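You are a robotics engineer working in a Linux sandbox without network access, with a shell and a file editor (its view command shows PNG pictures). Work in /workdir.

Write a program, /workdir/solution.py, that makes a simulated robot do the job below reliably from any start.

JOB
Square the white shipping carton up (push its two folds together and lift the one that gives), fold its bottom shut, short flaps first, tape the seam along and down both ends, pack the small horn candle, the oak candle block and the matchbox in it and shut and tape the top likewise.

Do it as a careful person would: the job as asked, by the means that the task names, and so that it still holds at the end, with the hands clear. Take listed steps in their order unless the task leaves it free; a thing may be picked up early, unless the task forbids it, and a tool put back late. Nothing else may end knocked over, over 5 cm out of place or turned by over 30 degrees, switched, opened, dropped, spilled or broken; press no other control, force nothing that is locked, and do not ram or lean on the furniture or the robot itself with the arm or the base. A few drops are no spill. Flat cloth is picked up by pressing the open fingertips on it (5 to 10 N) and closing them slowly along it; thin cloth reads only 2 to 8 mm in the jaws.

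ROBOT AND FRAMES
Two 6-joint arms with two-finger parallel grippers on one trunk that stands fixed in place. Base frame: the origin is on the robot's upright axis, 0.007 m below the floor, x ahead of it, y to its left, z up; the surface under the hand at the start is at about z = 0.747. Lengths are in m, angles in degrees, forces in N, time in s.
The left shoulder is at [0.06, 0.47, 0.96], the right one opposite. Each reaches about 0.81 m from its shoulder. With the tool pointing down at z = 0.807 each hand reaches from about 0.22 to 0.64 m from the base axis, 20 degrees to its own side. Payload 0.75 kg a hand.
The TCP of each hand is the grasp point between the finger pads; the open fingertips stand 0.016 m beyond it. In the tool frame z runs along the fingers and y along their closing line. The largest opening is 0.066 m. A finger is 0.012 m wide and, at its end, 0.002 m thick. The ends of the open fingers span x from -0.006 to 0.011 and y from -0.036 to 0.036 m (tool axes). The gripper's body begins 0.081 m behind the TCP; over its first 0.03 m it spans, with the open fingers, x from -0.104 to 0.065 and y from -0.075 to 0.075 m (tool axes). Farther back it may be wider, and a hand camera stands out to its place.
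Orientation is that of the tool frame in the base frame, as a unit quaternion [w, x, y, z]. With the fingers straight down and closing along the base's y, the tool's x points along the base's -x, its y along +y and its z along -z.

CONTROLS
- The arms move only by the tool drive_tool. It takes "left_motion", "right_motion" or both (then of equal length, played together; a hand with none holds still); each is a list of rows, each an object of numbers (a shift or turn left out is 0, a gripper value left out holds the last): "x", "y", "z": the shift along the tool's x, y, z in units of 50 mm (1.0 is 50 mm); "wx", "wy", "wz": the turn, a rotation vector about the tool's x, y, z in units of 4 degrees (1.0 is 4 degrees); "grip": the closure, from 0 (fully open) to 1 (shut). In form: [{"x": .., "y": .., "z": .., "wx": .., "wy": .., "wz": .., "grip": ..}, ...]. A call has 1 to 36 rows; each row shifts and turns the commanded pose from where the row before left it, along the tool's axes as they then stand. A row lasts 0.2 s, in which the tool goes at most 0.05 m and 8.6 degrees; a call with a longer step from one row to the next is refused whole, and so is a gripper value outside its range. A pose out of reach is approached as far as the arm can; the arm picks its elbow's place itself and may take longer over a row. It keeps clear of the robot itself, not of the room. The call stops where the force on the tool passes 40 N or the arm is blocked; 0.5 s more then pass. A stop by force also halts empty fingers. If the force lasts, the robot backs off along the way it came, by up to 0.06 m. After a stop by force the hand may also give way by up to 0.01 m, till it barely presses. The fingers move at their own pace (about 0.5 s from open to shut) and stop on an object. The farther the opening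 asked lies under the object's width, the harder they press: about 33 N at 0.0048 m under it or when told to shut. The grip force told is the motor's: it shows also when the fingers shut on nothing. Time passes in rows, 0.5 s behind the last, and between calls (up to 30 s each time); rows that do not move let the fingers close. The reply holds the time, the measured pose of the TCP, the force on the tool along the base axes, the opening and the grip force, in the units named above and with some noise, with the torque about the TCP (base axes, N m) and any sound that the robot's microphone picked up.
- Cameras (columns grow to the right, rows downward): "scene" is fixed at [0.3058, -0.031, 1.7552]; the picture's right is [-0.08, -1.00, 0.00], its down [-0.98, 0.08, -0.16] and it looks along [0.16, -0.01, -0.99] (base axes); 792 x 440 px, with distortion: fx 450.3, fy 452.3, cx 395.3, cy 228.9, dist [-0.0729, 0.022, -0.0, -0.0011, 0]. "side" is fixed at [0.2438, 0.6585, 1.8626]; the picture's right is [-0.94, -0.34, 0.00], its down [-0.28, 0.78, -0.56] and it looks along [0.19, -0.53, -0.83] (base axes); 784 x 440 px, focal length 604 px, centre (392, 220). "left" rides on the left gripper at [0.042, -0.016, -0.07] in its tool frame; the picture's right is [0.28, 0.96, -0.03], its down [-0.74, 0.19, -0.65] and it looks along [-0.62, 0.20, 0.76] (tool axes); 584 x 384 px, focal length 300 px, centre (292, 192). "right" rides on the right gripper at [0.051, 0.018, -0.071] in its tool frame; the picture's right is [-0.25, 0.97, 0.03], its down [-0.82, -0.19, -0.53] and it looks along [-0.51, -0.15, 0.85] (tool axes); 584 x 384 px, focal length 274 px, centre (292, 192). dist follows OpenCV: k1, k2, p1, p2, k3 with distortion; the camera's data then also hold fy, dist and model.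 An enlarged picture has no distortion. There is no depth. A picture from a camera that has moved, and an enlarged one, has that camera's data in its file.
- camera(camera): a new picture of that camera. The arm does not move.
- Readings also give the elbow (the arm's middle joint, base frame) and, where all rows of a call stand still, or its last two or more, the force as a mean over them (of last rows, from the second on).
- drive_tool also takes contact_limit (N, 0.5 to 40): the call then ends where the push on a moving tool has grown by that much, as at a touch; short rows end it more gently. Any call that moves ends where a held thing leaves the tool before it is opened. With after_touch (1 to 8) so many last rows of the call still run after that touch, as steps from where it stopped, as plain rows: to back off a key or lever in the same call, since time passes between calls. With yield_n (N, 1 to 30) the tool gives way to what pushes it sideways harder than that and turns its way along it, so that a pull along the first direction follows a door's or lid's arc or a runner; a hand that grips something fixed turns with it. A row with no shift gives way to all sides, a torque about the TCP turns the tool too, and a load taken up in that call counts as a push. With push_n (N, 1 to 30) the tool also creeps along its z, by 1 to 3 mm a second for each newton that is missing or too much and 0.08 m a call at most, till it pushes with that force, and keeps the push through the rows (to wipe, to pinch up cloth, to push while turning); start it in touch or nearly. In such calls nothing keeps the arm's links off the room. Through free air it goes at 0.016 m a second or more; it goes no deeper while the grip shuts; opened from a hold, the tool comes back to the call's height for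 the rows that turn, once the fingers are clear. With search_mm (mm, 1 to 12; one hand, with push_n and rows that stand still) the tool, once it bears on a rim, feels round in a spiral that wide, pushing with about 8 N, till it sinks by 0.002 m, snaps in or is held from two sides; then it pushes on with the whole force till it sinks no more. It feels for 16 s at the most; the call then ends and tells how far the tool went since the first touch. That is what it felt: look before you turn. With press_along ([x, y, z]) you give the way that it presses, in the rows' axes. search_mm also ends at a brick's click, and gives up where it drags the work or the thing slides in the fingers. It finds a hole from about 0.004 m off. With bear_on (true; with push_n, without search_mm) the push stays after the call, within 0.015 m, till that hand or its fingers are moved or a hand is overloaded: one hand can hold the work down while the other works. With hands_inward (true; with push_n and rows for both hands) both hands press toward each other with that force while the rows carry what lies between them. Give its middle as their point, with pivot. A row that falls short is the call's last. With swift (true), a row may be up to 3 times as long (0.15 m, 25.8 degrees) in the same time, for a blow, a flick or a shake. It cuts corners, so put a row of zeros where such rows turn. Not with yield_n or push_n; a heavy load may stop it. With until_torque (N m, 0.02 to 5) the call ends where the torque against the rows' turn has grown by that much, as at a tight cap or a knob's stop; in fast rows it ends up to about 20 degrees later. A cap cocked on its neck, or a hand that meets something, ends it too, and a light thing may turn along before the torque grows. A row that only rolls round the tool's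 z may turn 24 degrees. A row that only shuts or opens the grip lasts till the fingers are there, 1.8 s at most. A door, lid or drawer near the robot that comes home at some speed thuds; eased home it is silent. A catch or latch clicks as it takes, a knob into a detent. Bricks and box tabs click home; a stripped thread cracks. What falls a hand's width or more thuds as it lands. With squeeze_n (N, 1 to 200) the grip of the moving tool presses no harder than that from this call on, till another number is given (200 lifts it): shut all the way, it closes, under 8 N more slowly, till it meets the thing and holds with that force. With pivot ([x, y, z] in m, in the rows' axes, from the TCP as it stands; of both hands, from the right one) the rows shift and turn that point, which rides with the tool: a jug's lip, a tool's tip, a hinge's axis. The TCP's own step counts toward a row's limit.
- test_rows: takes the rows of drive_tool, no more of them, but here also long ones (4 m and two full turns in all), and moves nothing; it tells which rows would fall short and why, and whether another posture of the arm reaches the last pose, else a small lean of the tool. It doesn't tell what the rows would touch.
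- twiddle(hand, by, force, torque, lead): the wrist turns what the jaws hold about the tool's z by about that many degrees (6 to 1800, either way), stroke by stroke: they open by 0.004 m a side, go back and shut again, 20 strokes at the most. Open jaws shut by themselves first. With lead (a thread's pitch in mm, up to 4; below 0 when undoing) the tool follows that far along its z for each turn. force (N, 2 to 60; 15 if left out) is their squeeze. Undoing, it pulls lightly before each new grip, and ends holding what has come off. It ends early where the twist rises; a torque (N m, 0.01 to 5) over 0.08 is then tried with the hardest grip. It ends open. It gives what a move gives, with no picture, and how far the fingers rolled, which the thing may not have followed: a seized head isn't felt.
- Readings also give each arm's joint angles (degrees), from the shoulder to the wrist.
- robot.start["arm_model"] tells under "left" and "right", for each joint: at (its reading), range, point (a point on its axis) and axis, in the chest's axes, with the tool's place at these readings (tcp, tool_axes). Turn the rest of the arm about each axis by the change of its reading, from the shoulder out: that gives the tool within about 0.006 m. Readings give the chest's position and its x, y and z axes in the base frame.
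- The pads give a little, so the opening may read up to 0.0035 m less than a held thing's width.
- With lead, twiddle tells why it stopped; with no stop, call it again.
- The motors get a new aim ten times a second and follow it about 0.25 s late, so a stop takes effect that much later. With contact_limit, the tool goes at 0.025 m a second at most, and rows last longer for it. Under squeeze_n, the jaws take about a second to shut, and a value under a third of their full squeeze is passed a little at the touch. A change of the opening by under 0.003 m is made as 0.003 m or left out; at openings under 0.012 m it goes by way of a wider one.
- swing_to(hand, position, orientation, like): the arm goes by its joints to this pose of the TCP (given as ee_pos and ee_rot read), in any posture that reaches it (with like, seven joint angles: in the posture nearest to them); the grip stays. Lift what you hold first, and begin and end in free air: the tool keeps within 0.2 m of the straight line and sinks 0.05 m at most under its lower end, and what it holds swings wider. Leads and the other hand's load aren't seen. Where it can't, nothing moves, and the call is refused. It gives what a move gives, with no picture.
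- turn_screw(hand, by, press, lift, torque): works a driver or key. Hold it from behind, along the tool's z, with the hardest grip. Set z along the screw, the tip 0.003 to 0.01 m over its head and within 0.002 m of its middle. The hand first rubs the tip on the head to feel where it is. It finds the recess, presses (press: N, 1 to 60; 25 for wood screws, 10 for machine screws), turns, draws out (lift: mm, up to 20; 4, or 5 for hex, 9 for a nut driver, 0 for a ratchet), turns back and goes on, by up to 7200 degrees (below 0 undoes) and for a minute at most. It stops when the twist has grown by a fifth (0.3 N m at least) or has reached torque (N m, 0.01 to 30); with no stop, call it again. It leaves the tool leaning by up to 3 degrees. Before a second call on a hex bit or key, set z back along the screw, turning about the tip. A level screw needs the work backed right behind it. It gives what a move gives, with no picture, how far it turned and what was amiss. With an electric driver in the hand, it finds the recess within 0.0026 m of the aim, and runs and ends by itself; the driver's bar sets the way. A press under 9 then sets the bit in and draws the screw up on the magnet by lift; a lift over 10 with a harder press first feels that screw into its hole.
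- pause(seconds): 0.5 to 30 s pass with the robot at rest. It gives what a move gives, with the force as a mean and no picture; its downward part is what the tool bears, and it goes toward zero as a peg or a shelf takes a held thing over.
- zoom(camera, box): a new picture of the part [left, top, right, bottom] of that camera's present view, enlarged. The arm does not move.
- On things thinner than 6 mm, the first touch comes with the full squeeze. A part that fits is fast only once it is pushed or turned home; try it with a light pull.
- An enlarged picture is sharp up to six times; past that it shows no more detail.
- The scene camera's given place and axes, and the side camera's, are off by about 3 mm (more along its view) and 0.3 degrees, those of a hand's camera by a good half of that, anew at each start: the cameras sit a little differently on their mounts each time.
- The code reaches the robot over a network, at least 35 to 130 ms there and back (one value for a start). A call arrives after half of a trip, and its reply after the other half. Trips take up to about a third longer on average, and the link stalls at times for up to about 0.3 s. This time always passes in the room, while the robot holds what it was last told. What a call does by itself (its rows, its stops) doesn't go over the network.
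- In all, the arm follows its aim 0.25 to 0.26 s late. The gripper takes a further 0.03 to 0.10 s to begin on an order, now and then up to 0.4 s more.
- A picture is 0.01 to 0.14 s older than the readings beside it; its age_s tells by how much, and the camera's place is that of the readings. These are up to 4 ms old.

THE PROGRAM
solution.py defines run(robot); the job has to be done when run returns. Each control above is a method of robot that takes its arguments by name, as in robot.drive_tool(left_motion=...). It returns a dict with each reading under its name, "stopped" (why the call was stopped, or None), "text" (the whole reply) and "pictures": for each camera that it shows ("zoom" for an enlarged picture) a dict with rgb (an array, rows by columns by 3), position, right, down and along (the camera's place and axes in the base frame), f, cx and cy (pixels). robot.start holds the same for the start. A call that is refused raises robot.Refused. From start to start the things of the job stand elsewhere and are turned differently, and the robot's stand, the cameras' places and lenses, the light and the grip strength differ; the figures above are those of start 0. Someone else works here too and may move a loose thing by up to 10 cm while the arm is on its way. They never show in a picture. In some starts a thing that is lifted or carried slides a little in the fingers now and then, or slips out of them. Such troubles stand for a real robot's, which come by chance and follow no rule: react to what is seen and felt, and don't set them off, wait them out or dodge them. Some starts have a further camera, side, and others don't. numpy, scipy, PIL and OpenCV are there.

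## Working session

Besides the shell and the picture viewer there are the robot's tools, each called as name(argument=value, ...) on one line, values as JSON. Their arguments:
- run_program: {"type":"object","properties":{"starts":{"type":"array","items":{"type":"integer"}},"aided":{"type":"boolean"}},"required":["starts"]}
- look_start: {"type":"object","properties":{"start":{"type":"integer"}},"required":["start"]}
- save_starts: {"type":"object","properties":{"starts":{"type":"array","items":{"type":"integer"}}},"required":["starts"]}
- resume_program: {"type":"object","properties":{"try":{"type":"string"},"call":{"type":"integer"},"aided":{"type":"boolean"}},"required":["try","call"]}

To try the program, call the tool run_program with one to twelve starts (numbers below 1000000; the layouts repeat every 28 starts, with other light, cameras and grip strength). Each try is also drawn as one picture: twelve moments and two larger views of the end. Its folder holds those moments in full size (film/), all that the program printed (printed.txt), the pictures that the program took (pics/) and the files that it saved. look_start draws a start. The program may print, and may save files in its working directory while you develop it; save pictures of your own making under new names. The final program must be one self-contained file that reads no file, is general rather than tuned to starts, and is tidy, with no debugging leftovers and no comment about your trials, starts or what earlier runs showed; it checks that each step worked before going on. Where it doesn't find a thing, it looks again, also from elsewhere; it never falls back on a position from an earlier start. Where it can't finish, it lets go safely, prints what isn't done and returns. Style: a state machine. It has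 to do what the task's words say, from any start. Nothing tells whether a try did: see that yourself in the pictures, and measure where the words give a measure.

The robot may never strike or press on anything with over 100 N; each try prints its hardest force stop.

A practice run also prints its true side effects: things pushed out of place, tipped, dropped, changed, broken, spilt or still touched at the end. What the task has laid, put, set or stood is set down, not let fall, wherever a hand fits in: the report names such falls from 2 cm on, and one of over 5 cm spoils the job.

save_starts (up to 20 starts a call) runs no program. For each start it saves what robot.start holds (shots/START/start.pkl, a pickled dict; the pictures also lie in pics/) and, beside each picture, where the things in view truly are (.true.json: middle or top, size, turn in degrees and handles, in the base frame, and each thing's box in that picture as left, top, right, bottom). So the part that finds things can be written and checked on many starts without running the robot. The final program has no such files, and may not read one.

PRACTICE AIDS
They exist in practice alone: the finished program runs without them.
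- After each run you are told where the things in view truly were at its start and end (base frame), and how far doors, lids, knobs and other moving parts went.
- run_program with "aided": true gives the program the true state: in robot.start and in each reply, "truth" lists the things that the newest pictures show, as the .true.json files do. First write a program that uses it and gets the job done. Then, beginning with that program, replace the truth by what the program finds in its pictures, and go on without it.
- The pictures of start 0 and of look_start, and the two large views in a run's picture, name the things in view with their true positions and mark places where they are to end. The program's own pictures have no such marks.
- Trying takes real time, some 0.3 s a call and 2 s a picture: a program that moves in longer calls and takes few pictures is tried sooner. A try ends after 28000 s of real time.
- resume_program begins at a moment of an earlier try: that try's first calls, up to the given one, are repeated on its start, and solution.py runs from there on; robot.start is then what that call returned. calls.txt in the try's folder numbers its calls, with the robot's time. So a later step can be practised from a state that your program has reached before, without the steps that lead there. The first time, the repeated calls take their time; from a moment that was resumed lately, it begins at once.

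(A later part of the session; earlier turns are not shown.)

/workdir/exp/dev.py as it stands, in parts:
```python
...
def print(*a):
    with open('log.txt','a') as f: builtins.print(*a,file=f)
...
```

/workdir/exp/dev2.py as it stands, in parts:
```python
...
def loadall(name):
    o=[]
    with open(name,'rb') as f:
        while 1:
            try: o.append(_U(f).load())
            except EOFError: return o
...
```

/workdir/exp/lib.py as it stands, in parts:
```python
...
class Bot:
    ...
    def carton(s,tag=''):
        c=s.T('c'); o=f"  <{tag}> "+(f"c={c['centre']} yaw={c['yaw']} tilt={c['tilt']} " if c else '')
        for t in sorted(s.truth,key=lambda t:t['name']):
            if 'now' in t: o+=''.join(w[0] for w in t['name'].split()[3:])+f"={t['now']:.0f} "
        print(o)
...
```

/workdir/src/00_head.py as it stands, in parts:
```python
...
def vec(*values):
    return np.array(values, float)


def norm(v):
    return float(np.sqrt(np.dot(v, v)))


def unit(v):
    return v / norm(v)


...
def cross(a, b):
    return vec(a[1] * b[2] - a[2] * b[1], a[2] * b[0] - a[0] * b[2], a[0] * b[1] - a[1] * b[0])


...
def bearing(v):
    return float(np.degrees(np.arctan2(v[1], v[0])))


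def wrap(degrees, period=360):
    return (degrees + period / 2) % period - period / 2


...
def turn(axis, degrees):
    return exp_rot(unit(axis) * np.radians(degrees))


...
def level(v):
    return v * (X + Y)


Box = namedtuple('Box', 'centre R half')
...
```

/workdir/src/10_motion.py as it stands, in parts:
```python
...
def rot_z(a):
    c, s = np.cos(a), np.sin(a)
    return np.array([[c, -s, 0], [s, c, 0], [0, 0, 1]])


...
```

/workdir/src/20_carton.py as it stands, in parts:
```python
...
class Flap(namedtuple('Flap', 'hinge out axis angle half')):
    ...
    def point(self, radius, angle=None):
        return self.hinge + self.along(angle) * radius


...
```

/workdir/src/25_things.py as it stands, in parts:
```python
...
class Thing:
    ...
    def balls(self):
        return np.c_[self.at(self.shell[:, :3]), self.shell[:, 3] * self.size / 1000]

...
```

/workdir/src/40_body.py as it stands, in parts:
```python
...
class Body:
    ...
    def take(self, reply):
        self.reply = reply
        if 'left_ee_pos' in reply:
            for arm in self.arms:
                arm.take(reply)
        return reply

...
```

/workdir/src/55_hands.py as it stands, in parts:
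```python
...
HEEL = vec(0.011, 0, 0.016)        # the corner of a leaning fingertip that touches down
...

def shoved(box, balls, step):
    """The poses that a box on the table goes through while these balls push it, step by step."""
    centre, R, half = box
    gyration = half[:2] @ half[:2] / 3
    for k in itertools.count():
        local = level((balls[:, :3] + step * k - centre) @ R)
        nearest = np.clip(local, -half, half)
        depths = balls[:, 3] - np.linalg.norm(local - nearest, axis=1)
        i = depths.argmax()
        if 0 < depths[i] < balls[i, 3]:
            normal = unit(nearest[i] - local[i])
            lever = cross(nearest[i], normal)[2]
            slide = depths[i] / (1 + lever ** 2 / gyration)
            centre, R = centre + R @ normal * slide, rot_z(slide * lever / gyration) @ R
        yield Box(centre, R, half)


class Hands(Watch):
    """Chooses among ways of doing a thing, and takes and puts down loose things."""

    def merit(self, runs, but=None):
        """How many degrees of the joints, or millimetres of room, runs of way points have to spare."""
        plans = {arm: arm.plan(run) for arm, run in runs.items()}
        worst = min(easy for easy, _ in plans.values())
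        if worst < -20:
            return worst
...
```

run_program(starts=[115,120,101,117], aided=true)

```text
start 115: the program ran to its end; ended at 355 s after 211 calls; force stops 0; side effects: none; picture: runs/047_start115/film.png
truly, at the start (base frame, m): white shipping carton middle [0.401, -0.091, 0.747], turned -67.0 degrees; small horn candle middle [0.372, 0.076, 0.759], turned 115.0 degrees; white shipping carton inside top [0.36, -0.109, 0.824], turned -67.0 degrees; oak candle block middle [0.522, 0.054, 0.764], turned -68.0 degrees; matchbox middle [0.597, -0.052, 0.757], turned 46.0 degrees; white shipping carton left wall middle [0.388, -0.059, 0.754], turned to 2.0 degrees (shut 90.0, open 0.0); white shipping carton left top flap middle [0.466, -0.026, 0.754], turned to 0.0 degrees (shut 90.0, open 0.0); white shipping carton left bottom flap middle [0.309, -0.092, 0.754], turned to 0.0 degrees (shut 90.0, open 0.0); folded blue t-shirt middle [0.405, 0.274, 0.777], turned -85.0 degrees; white shipping carton front top flap middle [0.483, -0.057, 0.747], turned to 0.0 degrees (shut 90.0, open 0.0); white shipping carton back bottom flap middle [0.377, -0.264, 0.757], turned to 0.0 degrees (shut 90.0, open 0.0); folded blue t-shirt middle [0.414, 0.279, 0.756], turned -88.0 degrees; white shipping carton front bottom flap middle [0.319, -0.126, 0.747], turned to 0.0 degrees (shut 90.0, open 0.0); white shipping carton back wall middle [0.459, -0.23, 0.757], turned to 178.0 degrees (shut 90.0, open 0.0); white shipping carton back top flap middle [0.541, -0.196, 0.757], turned to 0.0 degrees (shut 90.0, open 0.0); blue t-shirt middle [0.682, 0.283, 0.777], its own corners (two of the hem, then the upper outer ends) [[0.76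, 0.293, 0.747], [0.689, 0.28, 0.747], [0.626, 0.378, 0.747], [0.741, 0.21, 0.747]], the middle of its top edge [0.597, 0.3, 0.751], 20% lying open
truly, at the end (base frame, m): white shipping carton middle [0.325, -0.021, 0.747], turned -99.0 degrees; small horn candle middle [0.461, 0.575, 0.759], turned 88.0 degrees; white shipping carton inside top [0.281, -0.014, 0.824], turned -99.0 degrees; oak candle block middle [0.497, 0.679, 0.764], turned -90.0 degrees; matchbox middle [0.627, 0.514, 0.757], turned 0.0 degrees; white shipping carton back bottom flap middle [0.214, -0.155, 0.76], turned to -0.3 degrees (shut 90.0, open 0.0); white shipping carton front bottom flap middle [0.237, -0.007, 0.748], turned to 0.7 degrees (shut 90.0, open 0.0); white shipping carton left bottom flap middle [0.246, 0.027, 0.756], turned to -0.5 degrees (shut 90.0, open 0.0); white shipping carton back wall middle [0.302, -0.169, 0.76], turned to 176.7 degrees (shut 90.0, open 0.0); white shipping carton left wall middle [0.33, 0.014, 0.756], turned to 3.3 degrees (shut 90.0, open 0.0); white shipping carton back top flap middle [0.39, -0.182, 0.76], turned to -0.3 degrees (shut 90.0, open 0.0); white shipping carton front top flap middle [0.413, -0.034, 0.748], turned to 0.8 degrees (shut 90.0, open 0.0); white shipping carton left top flap middle [0.414, 0.001, 0.756], turned to -0.7 degrees (shut 90.0, open 0.0); folded blue t-shirt middle [0.405, 0.274, 0.777], turned -85.0 degrees; folded blue t-shirt middle [0.414, 0.279, 0.756], turned -88.0 degrees; blue t-shirt middle [0.682, 0.283, 0.777], its own corners (two of the hem, then the upper outer ends) [[0.76, 0.293, 0.747], [0.689, 0.28, 0.747], [0.626, 0.378, 0.747], [0.741, 0.21, 0.747]], the middle of its top edge [0.597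, 0.3, 0.751], 20% lying open
truly, parts that move: white shipping carton left wall turns from 90 (shut) to 0 (open) degrees: 2 at the start, 2 to 23.3 on the way, 3.3 at the end; white shipping carton left top flap turns from 90 (shut) to 0 (open) degrees: 0 at the start, -3.8 to 0.2 on the way, -0.7 at the end; white shipping carton left bottom flap turns from 90 (shut) to 0 (open) degrees: 0 at the start, -0.5 to 0.2 on the way, -0.5 at the end; white shipping carton front top flap turns from 90 (shut) to 0 (open) degrees: 0 at the start, 0 to 4.4 on the way, 0.8 at the end; white shipping carton back bottom flap turns from 90 (shut) to 0 (open) degrees: 0 at the start, -12.4 to 0.4 on the way, -0.3 at the end; white shipping carton front bottom flap turns from 90 (shut) to 0 (open) degrees: 0 at the start, 0 to 0.7 on the way, 0.7 at the end; white shipping carton back wall turns from 90 (shut) to 0 (open) degrees: 178 at the start, 156.7 to 178 on the way, 176.7 at the end; white shipping carton back top flap turns from 90 (shut) to 0 (open) degrees: 0 at the start, -0.4 to 0.4 on the way, -0.3 at the end

start 120: the program ran to its end; ended at 217 s after 137 calls; force stops 0; side effects: none; picture: runs/047_start120/film.png
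truly, at the start (base frame, m): white shipping carton middle [0.45, -0.018, 0.737], turned -100.0 degrees; small horn candle middle [0.33, 0.202, 0.748], turned 118.0 degrees; white shipping carton inside top [0.406, -0.01, 0.814], turned -100.0 degrees; oak candle block middle [0.478, 0.188, 0.753], turned -82.0 degrees; matchbox middle [0.685, 0.206, 0.746], turned 58.0 degrees; white shipping carton left bottom flap middle [0.373, 0.031, 0.743], turned to 0.0 degrees (shut 90.0, open 0.0); folded blue t-shirt middle [0.4, 0.404, 0.766], turned -88.0 degrees; white shipping carton left wall middle [0.456, 0.016, 0.743], turned to 2.0 degrees (shut 90.0, open 0.0); white shipping carton front bottom flap middle [0.363, -0.002, 0.737], turned to 0.0 degrees (shut 90.0, open 0.0); folded blue t-shirt middle [0.41, 0.408, 0.745], turned -90.0 degrees; white shipping carton back bottom flap middle [0.336, -0.15, 0.746], turned to 0.0 degrees (shut 90.0, open 0.0); white shipping carton left top flap middle [0.54, 0.002, 0.743], turned to 0.0 degrees (shut 90.0, open 0.0); white shipping carton back wall middle [0.424, -0.166, 0.746], turned to 178.0 degrees (shut 90.0, open 0.0); white shipping carton front top flap middle [0.538, -0.034, 0.737], turned to 0.0 degrees (shut 90.0, open 0.0); white shipping carton back top flap middle [0.511, -0.181, 0.746], turned to 0.0 degrees (shut 90.0, open 0.0); blue t-shirt middle [0.677, 0.4, 0.767], its own corners (two of the hem, then the upper outer ends) [[0.756, 0.406, 0.737], [0.684, 0.396, 0.736], [0.626, 0.497, 0.736], [0.733, 0.324, 0.736]], the middle of its top edge [0.593, 0.421, 0.74], 20% lying open
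truly, at the end (base frame, m): white shipping carton middle [0.45, -0.018, 0.737], turned -100.0 degrees; small horn candle middle [0.462, 0.637, 0.748], turned 85.0 degrees; white shipping carton inside top [0.406, -0.01, 0.814], turned -100.0 degrees; oak candle block middle [0.643, 0.612, 0.753], turned -91.0 degrees; matchbox middle [0.757, 0.258, 0.746], turned 31.0 degrees; white shipping carton back bottom flap middle [0.336, -0.15, 0.746], turned to 0.0 degrees (shut 90.0, open 0.0); white shipping carton left bottom flap middle [0.373, 0.031, 0.743], turned to 0.0 degrees (shut 90.0, open 0.0); white shipping carton front bottom flap middle [0.363, -0.002, 0.737], turned to 0.0 degrees (shut 90.0, open 0.0); white shipping carton back wall middle [0.424, -0.166, 0.746], turned to 178.0 degrees (shut 90.0, open 0.0); white shipping carton left wall middle [0.456, 0.016, 0.743], turned to 2.0 degrees (shut 90.0, open 0.0); white shipping carton back top flap middle [0.511, -0.181, 0.746], turned to 0.0 degrees (shut 90.0, open 0.0); white shipping carton left top flap middle [0.54, 0.002, 0.743], turned to 0.0 degrees (shut 90.0, open 0.0); white shipping carton front top flap middle [0.538, -0.034, 0.737], turned to 0.0 degrees (shut 90.0, open 0.0); red tape gun middle [0.442, -0.39, 0.764], turned 54.0 degrees
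truly, parts that move: white shipping carton left bottom flap turns from 90 (shut) to 0 (open) degrees: 0 at the start, 0 to 0 on the way, 0 at the end; white shipping carton left wall turns from 90 (shut) to 0 (open) degrees: 2 at the start, 2 to 2 on the way, 2 at the end; white shipping carton front bottom flap turns from 90 (shut) to 0 (open) degrees: 0 at the start, 0 to 0 on the way, 0 at the end; white shipping carton back bottom flap turns from 90 (shut) to 0 (open) degrees: 0 at the start, 0 to 0 on the way, 0 at the end; white shipping carton left top flap turns from 90 (shut) to 0 (open) degrees: 0 at the start, 0 to 0 on the way, 0 at the end; white shipping carton back wall turns from 90 (shut) to 0 (open) degrees: 178 at the start, 178 to 178 on the way, 178 at the end; white shipping carton front top flap turns from 90 (shut) to 0 (open) degrees: 0 at the start, 0 to 0 on the way, 0 at the end; white shipping carton back top flap turns from 90 (shut) to 0 (open) degrees: 0 at the start, 0 to 0 on the way, 0 at the end

start 101: the program ran to its end; ended at 326 s after 202 calls; force stops 0; side effects: none; picture: runs/047_start101/film.png
truly, at the start (base frame, m): small horn candle middle [0.458, 0.003, 0.753], turned 132.0 degrees; white shipping carton inside top [0.398, -0.223, 0.818], turned 7.0 degrees; oak candle block middle [0.392, 0.144, 0.757], turned -20.0 degrees; matchbox middle [0.588, 0.098, 0.751], turned 36.0 degrees; white shipping carton left wall middle [0.358, -0.183, 0.748], turned to 2.0 degrees (shut 90.0, open 0.0); white shipping carton left bottom flap middle [0.368, -0.267, 0.748], turned to 0.0 degrees (shut 90.0, open 0.0); white shipping carton front bottom flap middle [0.404, -0.266, 0.741], turned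 to -0.0 degrees (shut 90.0, open 0.0); white shipping carton left top flap middle [0.348, -0.098, 0.748], turned to 0.0 degrees (shut 90.0, open 0.0); white shipping carton front top flap middle [0.382, -0.09, 0.741], turned to -0.0 degrees (shut 90.0, open 0.0); folded blue t-shirt middle [0.452, 0.291, 0.771], turned -92.0 degrees; white shipping carton back wall middle [0.542, -0.16, 0.75], turned to 178.0 degrees (shut 90.0, open 0.0); white shipping carton back bottom flap middle [0.553, -0.248, 0.75], turned to 0.0 degrees (shut 90.0, open 0.0); white shipping carton back top flap middle [0.531, -0.072, 0.75], turned to 0.0 degrees (shut 90.0, open 0.0); folded blue t-shirt middle [0.462, 0.295, 0.749], turned -95.0 degrees; red tape gun middle [0.465, -0.411, 0.768], turned -7.0 degrees; white shipping carton right top flap middle [0.566, -0.071, 0.744], turned to -0.0 degrees (shut 90.0, open 0.0)
truly, at the end (base frame, m): white shipping carton middle [0.32, -0.024, 0.741], turned -98.0 degrees; small horn candle middle [0.467, 0.574, 0.753], turned 93.0 degrees; white shipping carton inside top [0.276, -0.017, 0.818], turned -98.0 degrees; oak candle block middle [0.503, 0.68, 0.757], turned -90.0 degrees; matchbox middle [0.63, 0.516, 0.751], turned 59.0 degrees; white shipping carton back bottom flap middle [0.211, -0.159, 0.759], turned to -9.1 degrees (shut 90.0, open 0.0); white shipping carton front bottom flap middle [0.233, -0.011, 0.742], turned to 0.7 degrees (shut 90.0, open 0.0); white shipping carton left bottom flap middle [0.242, 0.024, 0.749], turned to -0.3 degrees (shut 90.0, open 0.0); white shipping carton back wall middle [0.299, -0.172, 0.753], turned to 177.0 degrees (shut 90.0, open 0.0); white shipping carton left wall middle [0.326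, 0.011, 0.749], turned to 3.0 degrees (shut 90.0, open 0.0); white shipping carton back top flap middle [0.387, -0.185, 0.753], turned to -0.9 degrees (shut 90.0, open 0.0); white shipping carton front top flap middle [0.408, -0.037, 0.742], turned to 0.9 degrees (shut 90.0, open 0.0); white shipping carton left top flap middle [0.41, -0.001, 0.749], turned to -0.8 degrees (shut 90.0, open 0.0); folded blue t-shirt middle [0.452, 0.291, 0.771], turned -92.0 degrees; folded blue t-shirt middle [0.462, 0.295, 0.749], turned -95.0 degrees; blue t-shirt middle [0.728, 0.264, 0.771], its own corners (two of the hem, then the upper outer ends) [[0.807, 0.263, 0.741], [0.734, 0.259, 0.741], [0.685, 0.365, 0.74], [0.777, 0.183, 0.74]], the middle of its top edge [0.646, 0.292, 0.744], 20% lying open
truly, parts that move: white shipping carton left wall turns from 90 (shut) to 0 (open) degrees: 2 at the start, 2 to 20.8 on the way, 3 at the end; white shipping carton left bottom flap turns from 90 (shut) to 0 (open) degrees: 0 at the start, -0.3 to 0.1 on the way, -0.3 at the end; white shipping carton front bottom flap turns from 90 (shut) to 0 (open) degrees: -0 at the start, -0 to 0.7 on the way, 0.7 at the end; white shipping carton left top flap turns from 90 (shut) to 0 (open) degrees: 0 at the start, -1.7 to 0 on the way, -0.8 at the end; white shipping carton front top flap turns from 90 (shut) to 0 (open) degrees: -0 at the start, -0 to 2.2 on the way, 0.9 at the end; white shipping carton back wall turns from 90 (shut) to 0 (open) degrees: 178 at the start, 159.2 to 178 on the way, 177 at the end; white shipping carton back bottom flap turns from 90 (shut) to 0 (open) degrees: 0 at the start, -25.7 to 0.2 on the way, -9.1 at the end; white shipping carton back top flap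 turns from 90 (shut) to 0 (open) degrees: 0 at the start, -1.4 to 0 on the way, -0.9 at the end

start 117: the program ran to its end; ended at 318 s after 197 calls; force stops 0; side effects: order box back bottom is still touched; picture: runs/047_start117/film.png
truly, at the start (base frame, m): white shipping carton middle [0.432, -0.222, 0.74], turned -107.0 degrees; small horn candle middle [0.349, 0.006, 0.752], turned 110.0 degrees; white shipping carton inside top [0.389, -0.209, 0.817], turned -107.0 degrees; oak candle block middle [0.508, -0.013, 0.757], turned 51.0 degrees; matchbox middle [0.592, -0.078, 0.75], turned 90.0 degrees; white shipping carton back wall middle [0.387, -0.365, 0.749], turned to 178.0 degrees (shut 90.0, open 0.0); white shipping carton back top flap middle [0.471, -0.392, 0.749], turned to 0.0 degrees (shut 90.0, open 0.0); white shipping carton back bottom flap middle [0.302, -0.338, 0.749], turned to 0.0 degrees (shut 90.0, open 0.0); white shipping carton right bottom flap middle [0.295, -0.373, 0.743], turned to -0.0 degrees (shut 90.0, open 0.0); white shipping carton front top flap middle [0.517, -0.249, 0.74], turned to 0.0 degrees (shut 90.0, open 0.0); white shipping carton left wall middle [0.442, -0.189, 0.746], turned to 2.0 degrees (shut 90.0, open 0.0); white shipping carton front bottom flap middle [0.347, -0.195, 0.74], turned to 0.0 degrees (shut 90.0, open 0.0); white shipping carton left top flap middle [0.523, -0.214, 0.746], turned to 0.0 degrees (shut 90.0, open 0.0); white shipping carton left bottom flap middle [0.361, -0.163, 0.746], turned to 0.0 degrees (shut 90.0, open 0.0); red tape gun middle [0.42, -0.58, 0.767], turned -36.0 degrees; carton leaflet middle [0.726, -0.339, 0.871], turned -98.0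 degrees
truly, at the end (base frame, m): white shipping carton middle [0.491, -0.066, 0.743], turned -83.0 degrees; small horn candle middle [0.456, 0.573, 0.752], turned 88.0 degrees; white shipping carton inside top [0.45, -0.071, 0.821], turned -83.0 degrees; oak candle block middle [0.432, 0.449, 0.757], turned 1.0 degrees; matchbox middle [0.561, 0.449, 0.75], turned 1.0 degrees; white shipping carton back bottom flap middle [0.424, -0.223, 0.786], turned to -11.4 degrees (shut 90.0, open 0.0); white shipping carton front bottom flap middle [0.403, -0.077, 0.747], turned to 0.5 degrees (shut 90.0, open 0.0); white shipping carton left bottom flap middle [0.403, -0.04, 0.764], turned to 0.0 degrees (shut 90.0, open 0.0); white shipping carton right bottom flap middle [0.43, -0.259, 0.761], turned to -0.0 degrees (shut 90.0, open 0.0); white shipping carton back wall middle [0.511, -0.212, 0.775], turned to 169.2 degrees (shut 90.0, open 0.0); white shipping carton left wall middle [0.487, -0.03, 0.761], turned to 10.8 degrees (shut 90.0, open 0.0); white shipping carton back top flap middle [0.599, -0.201, 0.772], turned to -1.7 degrees (shut 90.0, open 0.0); white shipping carton front top flap middle [0.579, -0.055, 0.74], turned to 2.1 degrees (shut 90.0, open 0.0); white shipping carton left top flap middle [0.571, -0.019, 0.758], turned to -1.2 degrees (shut 90.0, open 0.0); folded blue t-shirt middle [0.424, 0.188, 0.769], turned -95.0 degrees; folded blue t-shirt middle [0.434, 0.191, 0.748], turned -97.0 degrees
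truly, parts that move: white shipping carton back wall turns from 90 (shut) to 0 (open) degrees: 178 at the start, 156.5 to 178 on the way, 169.2 at the end; white shipping carton back top flap turns from 90 (shut) to 0 (open) degrees: 0 at the start, -1.7 to 0 on the way, -1.7 at the end; white shipping carton back bottom flap turns from 90 (shut) to 0 (open) degrees: 0 at the start, -12.3 to 0 on the way, -11.4 at the end; white shipping carton right bottom flap turns from 90 (shut) to 0 (open) degrees: -0 at the start, -0 to -0 on the way, -0 at the end; white shipping carton front top flap turns from 90 (shut) to 0 (open) degrees: 0 at the start, 0 to 2.1 on the way, 2.1 at the end; white shipping carton left wall turns from 90 (shut) to 0 (open) degrees: 2 at the start, 2 to 23.5 on the way, 10.8 at the end; white shipping carton front bottom flap turns from 90 (shut) to 0 (open) degrees: 0 at the start, 0 to 0.5 on the way, 0.5 at the end; white shipping carton left top flap turns from 90 (shut) to 0 (open) degrees: 0 at the start, -1.3 to 0 on the way, -1.2 at the end
```

```bash
cd /workdir; for s in 115 120 101 117; do echo "== $s"; cut -c1-170 runs/047_start$s/log.txt | sed 's/\[ *[-0-9 ]\{15,\}\] 0\./ 0./' | grep -v "clear$"; done
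```

```text
== 115
0 t0 take_stock
58 t86 flat [ 431 -158  753] y-67 th2 [0 0 0 0 0 0 0 0] off [1 2 1] table 0.7463 ['scene', 'side']
61 t102   close Horn [395  67 747] 25 [-4.1 -1.5  0.8] y0.1 k0.986
77 t136 TROUBLE the candle block is not in the jaws ['park', 'pick', 'check_grip']
90 t152  see [ 431 -158  753] y-67 th2  0.82/197 d[0 0 0] r[0 0 0] c0 f[-2  0  0 -1]
100 t164   refind Block [610  90 747] 30 [-1.1 -0.9  0.6] y0.6 k0.986
139 t244 align
139 t244 open_up
STOPPED 151 265.5 stopped in row 13 (right hand): the arm was blocked (hand on something outside); the commanded pose is now the measured one
153 t267 TROUBLE stopped in row 13 (right hand): the arm was blocked (hand on something outside); the commanded pose is now the measured one ['move', 'play']
166 t281  see [ 433 -157  753] y-67 th2  0.80/199 d[ 0  0 -1] r[0 0 0] c0 f[ 1  0  0 -1]
166 t281 open_up
184 t308  see [ 434 -156  778] y-67 th22  0.80/191 d[ 0  0 -1] r[0 0 0] c0 f[ 1  1  0 -1]
184 t308 stand_up
207 t345  see [315 -92 754] y-99 th3  0.05/188 d[ 52  26 119] r[ 4 90  9] c21 f[ 7  0  1 -1]
207 t345 stand_up
207 t345   tight -50 [62]
  ! 209 right hand out of reach, approached as far as the arm can: row 10 (row 10: the arm would meet the robot's body; short by 0.017 m and 3.0 degrees)
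211 t354 TROUBLE a pose was out of reach ['approach', 'reach', 'travel', 'sweep', 'play']
211 t354 END
== 120
0 t0 take_stock
58 t84 flat [440 -88 741] y-100 th2 [0 0 0 0 0 0 0 0] off [3 4 0] table 0.7343 ['scene', 'side']
61 t108   close Horn [357 195 735] 28 [-3.3 -2.5  1.1] y0.4 k1.001
98 t177   refind Matchbox [733 241 734] 39 [-0.5  1.9 -0.8] y0.2 k1.023
111 t191   refind Matchbox [757 264 734] 31 [-1.2  2.5 -0.6] y0.1 k1.013
111 t191 TROUBLE there is no way to push it to a better place ['park', 'shove']
124 t206  see [440 -88 741] y-100 th2  0.74/256 d[ 0 -1 -1] r[0 0 0] c0 f[3 0 0 0]
124 t206 TROUBLE there is no way to push it to a better place ['park', 'shove']
137 t217  see [440 -88 741] y-100 th2  0.74/259 d[ 0 -1 -1] r[0 0 0] c-0 f[3 0 0 0]
137 t217 TROUBLE there is no way to push it to a better place ['park', 'shove']
137 t217 END
== 101
0 t0 take_stock
58 t82 flat [ 467 -167  745] y7 th2 [0 0 0 0 0 0 0 0] off [0 2 0] table 0.7388 ['scene', 'side']
58 t82   find Matchbox [587 100 743] 36 [-0.4  0.   4.1] y0.2 k1.004
87 t155   close Matchbox [585 101 743] 36 [-1.   2.2  4. ] y0.1 k0.993
97 t174 align
114 t205  see [ 489 -106  745] y-35 th2  0.83/202 d[0 1 0] r[0 0 0] c0 f[0 0 0 0]
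114 t205 align
130 t225  see [480 -72 745] y-69 th2  0.82/219 d[0 0 0] r[0 0 0] c-0 f[0 0 0 0]
130 t225 align
130 t225 open_up
149 t253  see [483 -75 766] y-69 th18  0.83/215 d[0 0 0] r[0 0 0] c0 f[0 0 0 0]
149 t253 stand_up
159 t266 TROUBLE the flap is not in the jaws ['pinch']
172 t281  see [502 -75 755] y-66 th9  0.82/220 d[0 0 0] r[0 0 0] c-0 f[0 0 0 0]
172 t281 stand_up
196 t317  see [309 -96 747] y-98 th3  0.07/207 d[ 56   4 118] r[ 5 90 10] c24 f[-3  0 -1  7]
196 t317 stand_up
196 t317   tight -55 [62]
  ! 198 right hand out of reach, approached as far as the arm can: row 10 (row 10: the arm would meet the robot's body; short by 0.023 m and 3.0 degrees)
200 t325 TROUBLE a pose was out of reach ['approach', 'reach', 'travel', 'sweep', 'play']
ttr(s.robot,name)(**kw); s.n+=1; s.note(name,kw,r); return r
           ~~~~~~~~~~~~^^
Refused: it found no way there; nothing moved

201 t326 END
== 117
0 t0 take_stock
58 t74 flat [ 407 -290  746] y-108 th2 [0 0 0 0 0 0 0 0] off [-2  3  2] table 0.7397 ['scene', 'side']
106 t194 align
122 t219  see [ 391 -145  746] y-89 th2  0.81/207 d[1 0 0] r[0 0 0] c-0 f[ 1  0 -1  0]
122 t219 align
122 t219 open_up
141 t248  see [ 392 -145  768] y-89 th19  0.81/215 d[ 0 -1 -1] r[ 0 -1  0] c-0 f[-1  0  1  0]
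141 t248 stand_up
151 t261 TROUBLE the flap is not in the jaws ['pinch']
164 t275  see [ 447 -140  757] y-86 th10  0.26/208 d[-52  -3   1] r[0 0 0] c0 f[-1  1  5  9]
164 t275 stand_up
173 t288 TROUBLE the flap is not in the jaws ['pinch']
186 t303  see [ 457 -143  757] y-83 th11  0.80/211 d[0 0 0] r[0 0 0] c-0 f[ 1  0 -1 -1]
186 t303 stand_up
197 t318 TROUBLE the flap is not in the jaws ['pinch']
197 t318 END
```

```bash
cd /workdir && cat > tools/calls.py <<'E'
exec(open('/workdir/tools/env.py').read())
L=loadall(glob.glob(f'/workdir/runs/{sys.argv[1]}/rec.pkl')[0])
for i in range(int(sys.argv[2]),int(sys.argv[3])+1):
    n,k,r=L[i]
    if n in('drive_tool','swing_to') or (n=='pause' and k['seconds']>1): print(i,n[:2],r['clock'],*[f"{h[0]}{(vec(*r[h+'_ee_pos'])*1e3).round().astype(int)} F{vec(*r[h+'_ft_force']).round().astype(int)} w{r[h+'_width']*1e3:.1f}" for h in (sys.argv[4:] or('left','right'))],(r['stopped'] or '')[:50])
E
python3 tools/calls.py 047_start115 148 203; python3 tools/calls.py 047_start117 147 152 right;  python3 tools/calls.py 047_start115 73 78 left; ls runs/047_start115/film | tr '\n' ' '
```

```text
148 dr 257.0 l[350  26 766] F[ 2 -1 -7] w50.4 r[ 504 -346  765] F[ 2 -1  3] w50.4 
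149 dr 257.9 l[350  25 768] F[ 7 -7 -6] w50.4 r[ 505 -345  766] F[12  3 -5] w50.4 
150 dr 262.3 l[354  14 766] F[-7 14  8] w50.7 r[ 500 -338  790] F[  3 -11  -5] w50.7 
151 dr 265.5 l[354  16 766] F[-1  2  2] w50.4 r[ 494 -318  892] F[-4 -1  1] w50.4 stopped in row 13 (right hand): the arm was blocke
152 sw 266.3 l[355  15 770] F[ 2 -5 -5] w50.4 r[ 494 -318  892] F[-3  0  1] w50.4 
153 sw 267.2 l[355  14 770] F[ 1  0 -5] w50.4 r[ 495 -318  891] F[-1 -1 -5] w50.4 
154 sw 268.0 l[356  14 774] F[ 2 -2 -6] w50.4 r[ 495 -318  891] F[-1 -1 -5] w50.4 
155 sw 268.9 l[356  14 774] F[ 2 -3 -6] w50.4 r[ 495 -318  891] F[-1 -1 -4] w50.4 
156 dr 270.1 l[356  14 773] F[ 1  0 -7] w65.5 r[ 495 -318  891] F[-2  0 -4] w50.4 
157 dr 271.8 l[348  26 829] F[ 6 -8 -5] w65.5 r[ 495 -318  891] F[-2 -1 -4] w50.4 
158 dr 273.0 l[348  27 829] F[ 5 -9 -5] w65.5 r[ 495 -318  891] F[-1 -1 -6] w65.5 
159 dr 274.7 l[348  27 829] F[ 5 -8 -5] w65.5 r[ 498 -328  947] F[ 0  0 -5] w65.5 
160 dr 276.3 l[319   6 974] F[ 1  0 -5] w65.5 r[ 498 -328  948] F[-1  1 -6] w65.5 
161 dr 279.4 l[319   7 973] F[ 1  0 -6] w65.5 r[ 313 -235 1020] F[7 5 2] w65.5 
167 dr 284.8 l[319   7 974] F[ 0  0 -6] w65.5 r[ 508 -349  840] F[-10  -2   1] w50.4 
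168 dr 286.6 l[349  31 841] F[-2  1  2] w50.4 r[ 509 -348  840] F[-10  -2   1] w50.4 
174 dr 290.0 l[350  28 767] F[-6  6  4] w50.4 r[ 507 -345  768] F[2 0 3] w50.4 
175 dr 290.8 l[352  26 767] F[-6  7  4] w50.4 r[ 507 -345  767] F[1 0 4] w50.4 
176 dr 295.2 l[359  16 765] F[-9 17 10] w50.4 r[ 502 -335  790] F[ 3 -9 -6] w50.4 
177 dr 302.1 l[353  27 852] F[ 0  0 -6] w50.4 r[ 506 -345  873] F[-1  0 -6] w50.4 
178 dr 303.8 l[323   7 999] F[ 2  0 -5] w65.5 r[ 506 -345  873] F[-1 -1 -5] w50.4 
179 dr 307.0 l[323   7 999] F[ 1 -1 -6] w65.5 r[ 315 -234 1048] F[7 5 3] w65.5 
185 dr 312.7 l[ 402  398 1020] F[ 8 -2  1] w65.5 r[ 315 -234 1048] F[7 6 3] w65.5 
186 dr 316.2 l[ 401  399 1019] F[ 8 -3  1] w65.5 r[ 315 -194  894] F[1 1 4] w65.5 
191 dr 319.4 l[ 401  399 1019] F[ 7 -2  2] w65.5 r[ 311 -192  828] F[2 1 3] w65.5 
192 dr 320.9 l[ 401  399 1019] F[ 8 -2  2] w65.5 r[ 357 -175  836] F[-5 -5  1] w65.5 
193 dr 322.3 l[ 401  399 1019] F[ 8 -3  2] w65.5 r[ 359 -175  837] F[-4 -3  3] w6.2 
194 dr 326.0 l[ 401  399 1019] F[ 8 -2  2] w65.5 r[407 -83 992] F[ -9 -12  -4] w2.8 
195 pa 332.6 l[ 401  399 1019] F[ 8 -2  2] w65.5 r[407 -82 992] F[-10 -13  -4] w2.8 
196 dr 333.5 l[ 401  399 1019] F[ 8 -3  1] w65.5 r[405 -82 992] F[13 14  4] w3.1 
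197 dr 334.3 l[ 401  399 1019] F[ 7 -2  0] w65.5 r[404 -82 992] F[12 14  6] w2.8 
198 dr 335.9 l[ 401  399 1019] F[ 8 -2  3] w65.5 r[403 -82 992] F[ 4  4 24] w2.5 
199 dr 337.2 l[ 401  399 1019] F[ 7 -2  2] w65.5 r[400 -81 968] F[3 2 4] w19.6 
200 dr 338.4 l[ 401  399 1019] F[ 7 -2  1] w65.5 r[ 400  -80 1011] F[-11 -15  -6] w19.6 
201 dr 340.8 l[ 401  399 1019] F[ 8 -2  1] w65.5 r[ 275 -181 1139] F[6 6 6] w65.8 
202 dr 344.2 l[ 299   25 1143] F[-7 13 -9] w65.5 r[ 274 -182 1138] F[7 7 7] w65.8 
148 dr 257.8 r[ 265 -132  811] F[1 2 4] w65.9 
149 dr 258.6 r[ 266 -133  809] F[0 3 4] w65.9 
150 dr 260.0 r[ 318 -135  827] F[-2  0 -7] w65.9 
151 dr 261.4 r[ 319 -134  830] F[-2 -2  0] w10.8 
152 sw 262.2 r[ 319 -134  830] F[ 0 -2  0] w10.8 
73 dr 128.8 l[505  54 815] F[-10  11   2] w66.1 
74 dr 129.6 l[508  52 816] F[-7  6  2] w66.1 
75 dr 130.6 l[508  54 815] F[ 2 -3 -3] w66.1 
76 dr 132.0 l[527  57 779] F[-10  12   3] w66.1 
77 dr 136.0 l[529  56 780] F[ 1 -1  2] w0.0 
78 sw 136.8 l[532  56 782] F[-4  3  1] w0.0 
00_0s.png 01_16s.png 02_45s.png 03_55s.png 04_73s.png 05_101s.png 06_136s.png 07_165s.png 08_196s.png 09_238s.png 10_302s.png 11_355s.png 
```

```bash
cd /workdir
python3 - <<'E'
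p='/workdir/src/55_hands.py'; s=open(p).read()
i=s.index("def shoved("); j=s.index("class Hands(")
s=s[:i]+'''def shoved(box, balls, step, stance, friction):
    """The poses that a box on the table goes through while these balls push it, step by step.

    `stance` is how far from its middle it rubs on the table, as a share of its half diagonal.
    """
    centre, R, half = box
    gyration = half[:2] @ half[:2] * stance ** 2
    for k in itertools.count():
        local = level((balls[:, :3] + step * k - centre) @ R)
        nearest = np.clip(local, -half, half)
        depths = balls[:, 3] - np.linalg.norm(local - nearest, axis=1)
        i = depths.argmax()
        if 0 < depths[i] < balls[i, 3]:
            normal, swing = unit(nearest[i] - local[i]), cross(Z, nearest[i])
            sticking = step @ R - swing * (step @ R @ swing) / (gyration + swing @ swing)
            tangent = cross(Z, normal)
            force = normal + tangent * np.clip(sticking @ tangent / max(sticking @ normal, 1e-9), -friction, friction)
            force *= depths[i] / max(1 + (swing @ force) * (swing @ normal) / gyration, 0.3)
            centre, R = centre + R @ force, rot_z(swing @ force / gyration) @ R
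        yield Box(centre, R, half)


'''+s[j:]
open(p,'w').write(s)
E
cat > /tmp/d.py <<'E'
exec(open('/workdir/tools/env.py').read())
for run,name in(('047_start120','clear'),('047_start101','align'),('047_start117','align')):
  L=loadall(f'/workdir/runs/{run}/rec.pkl'); F=sorted(glob.glob(f'/workdir/runs/{run}/state_*'),key=lambda f:int(f.split('_')[2]))
  for f,g in zip(F,F[1:]):
    n0,n1=int(f.split('_')[2]),int(g.split('_')[2])
    if name not in f or n1==n0: continue
    j,k=loadall(f)[0][0],loadall(g)[0][0]
    B=[x.things[Matchbox].box if name=='clear' else Box(x.carton.centre,turn(Z,bearing(x.carton.R[:,0])),vec(.185,.1265,.0066)) for x in(j,k)]
    if norm(B[0].centre-B[1].centre)<.005: continue
    for a in j.arms:
        I=[i for i in range(n0+1,n1) if L[i][0]=='drive_tool' and L[i][2][a.name+'_width']<.002]
        if len(I)<3: continue
        a.take(L[I[-2]][2]); p0=a.point(HEEL); b=a.balls(a.read,0.); b[:,2]-=p0[2]-j.table; a.take(L[I[-1]][2]); st=level(a.point(HEEL)-p0)/.9
        b=b[b[:,2]-b[:,3]/2<B[0].centre[2]+B[0].half[2]]; d=lambda x:f"{((x.centre-B[0].centre)[:2]*1e3).round()}{wrap(bearing(x.R[:,0])-bearing(B[0].R[:,0])):.0f}"
        print('stroke',(st*1e3).round(),'real',d(B[1]))
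        for stance in(.58,.8,1): print('   ',stance,*[d(list(itertools.islice(shoved(B[0],b,st/60,stance,mu),61))[-1]) for mu in(0,.3,.8)])
E
python3 /tmp/d.py
```

```text
Traceback (most recent call last):
  File "/tmp/d.py", line 7, in <module>
    j,k=loadall(f)[0][0],loadall(g)[0][0]
        ~~~~~~~^^^
  File "/workdir/exp/dev2.py", line 19, in loadall
    try: o.append(_U(f).load())
                  ~~~~~~~~~~^^
_pickle.UnpicklingError: NEWOBJ class argument must be a type, not NoneType
```

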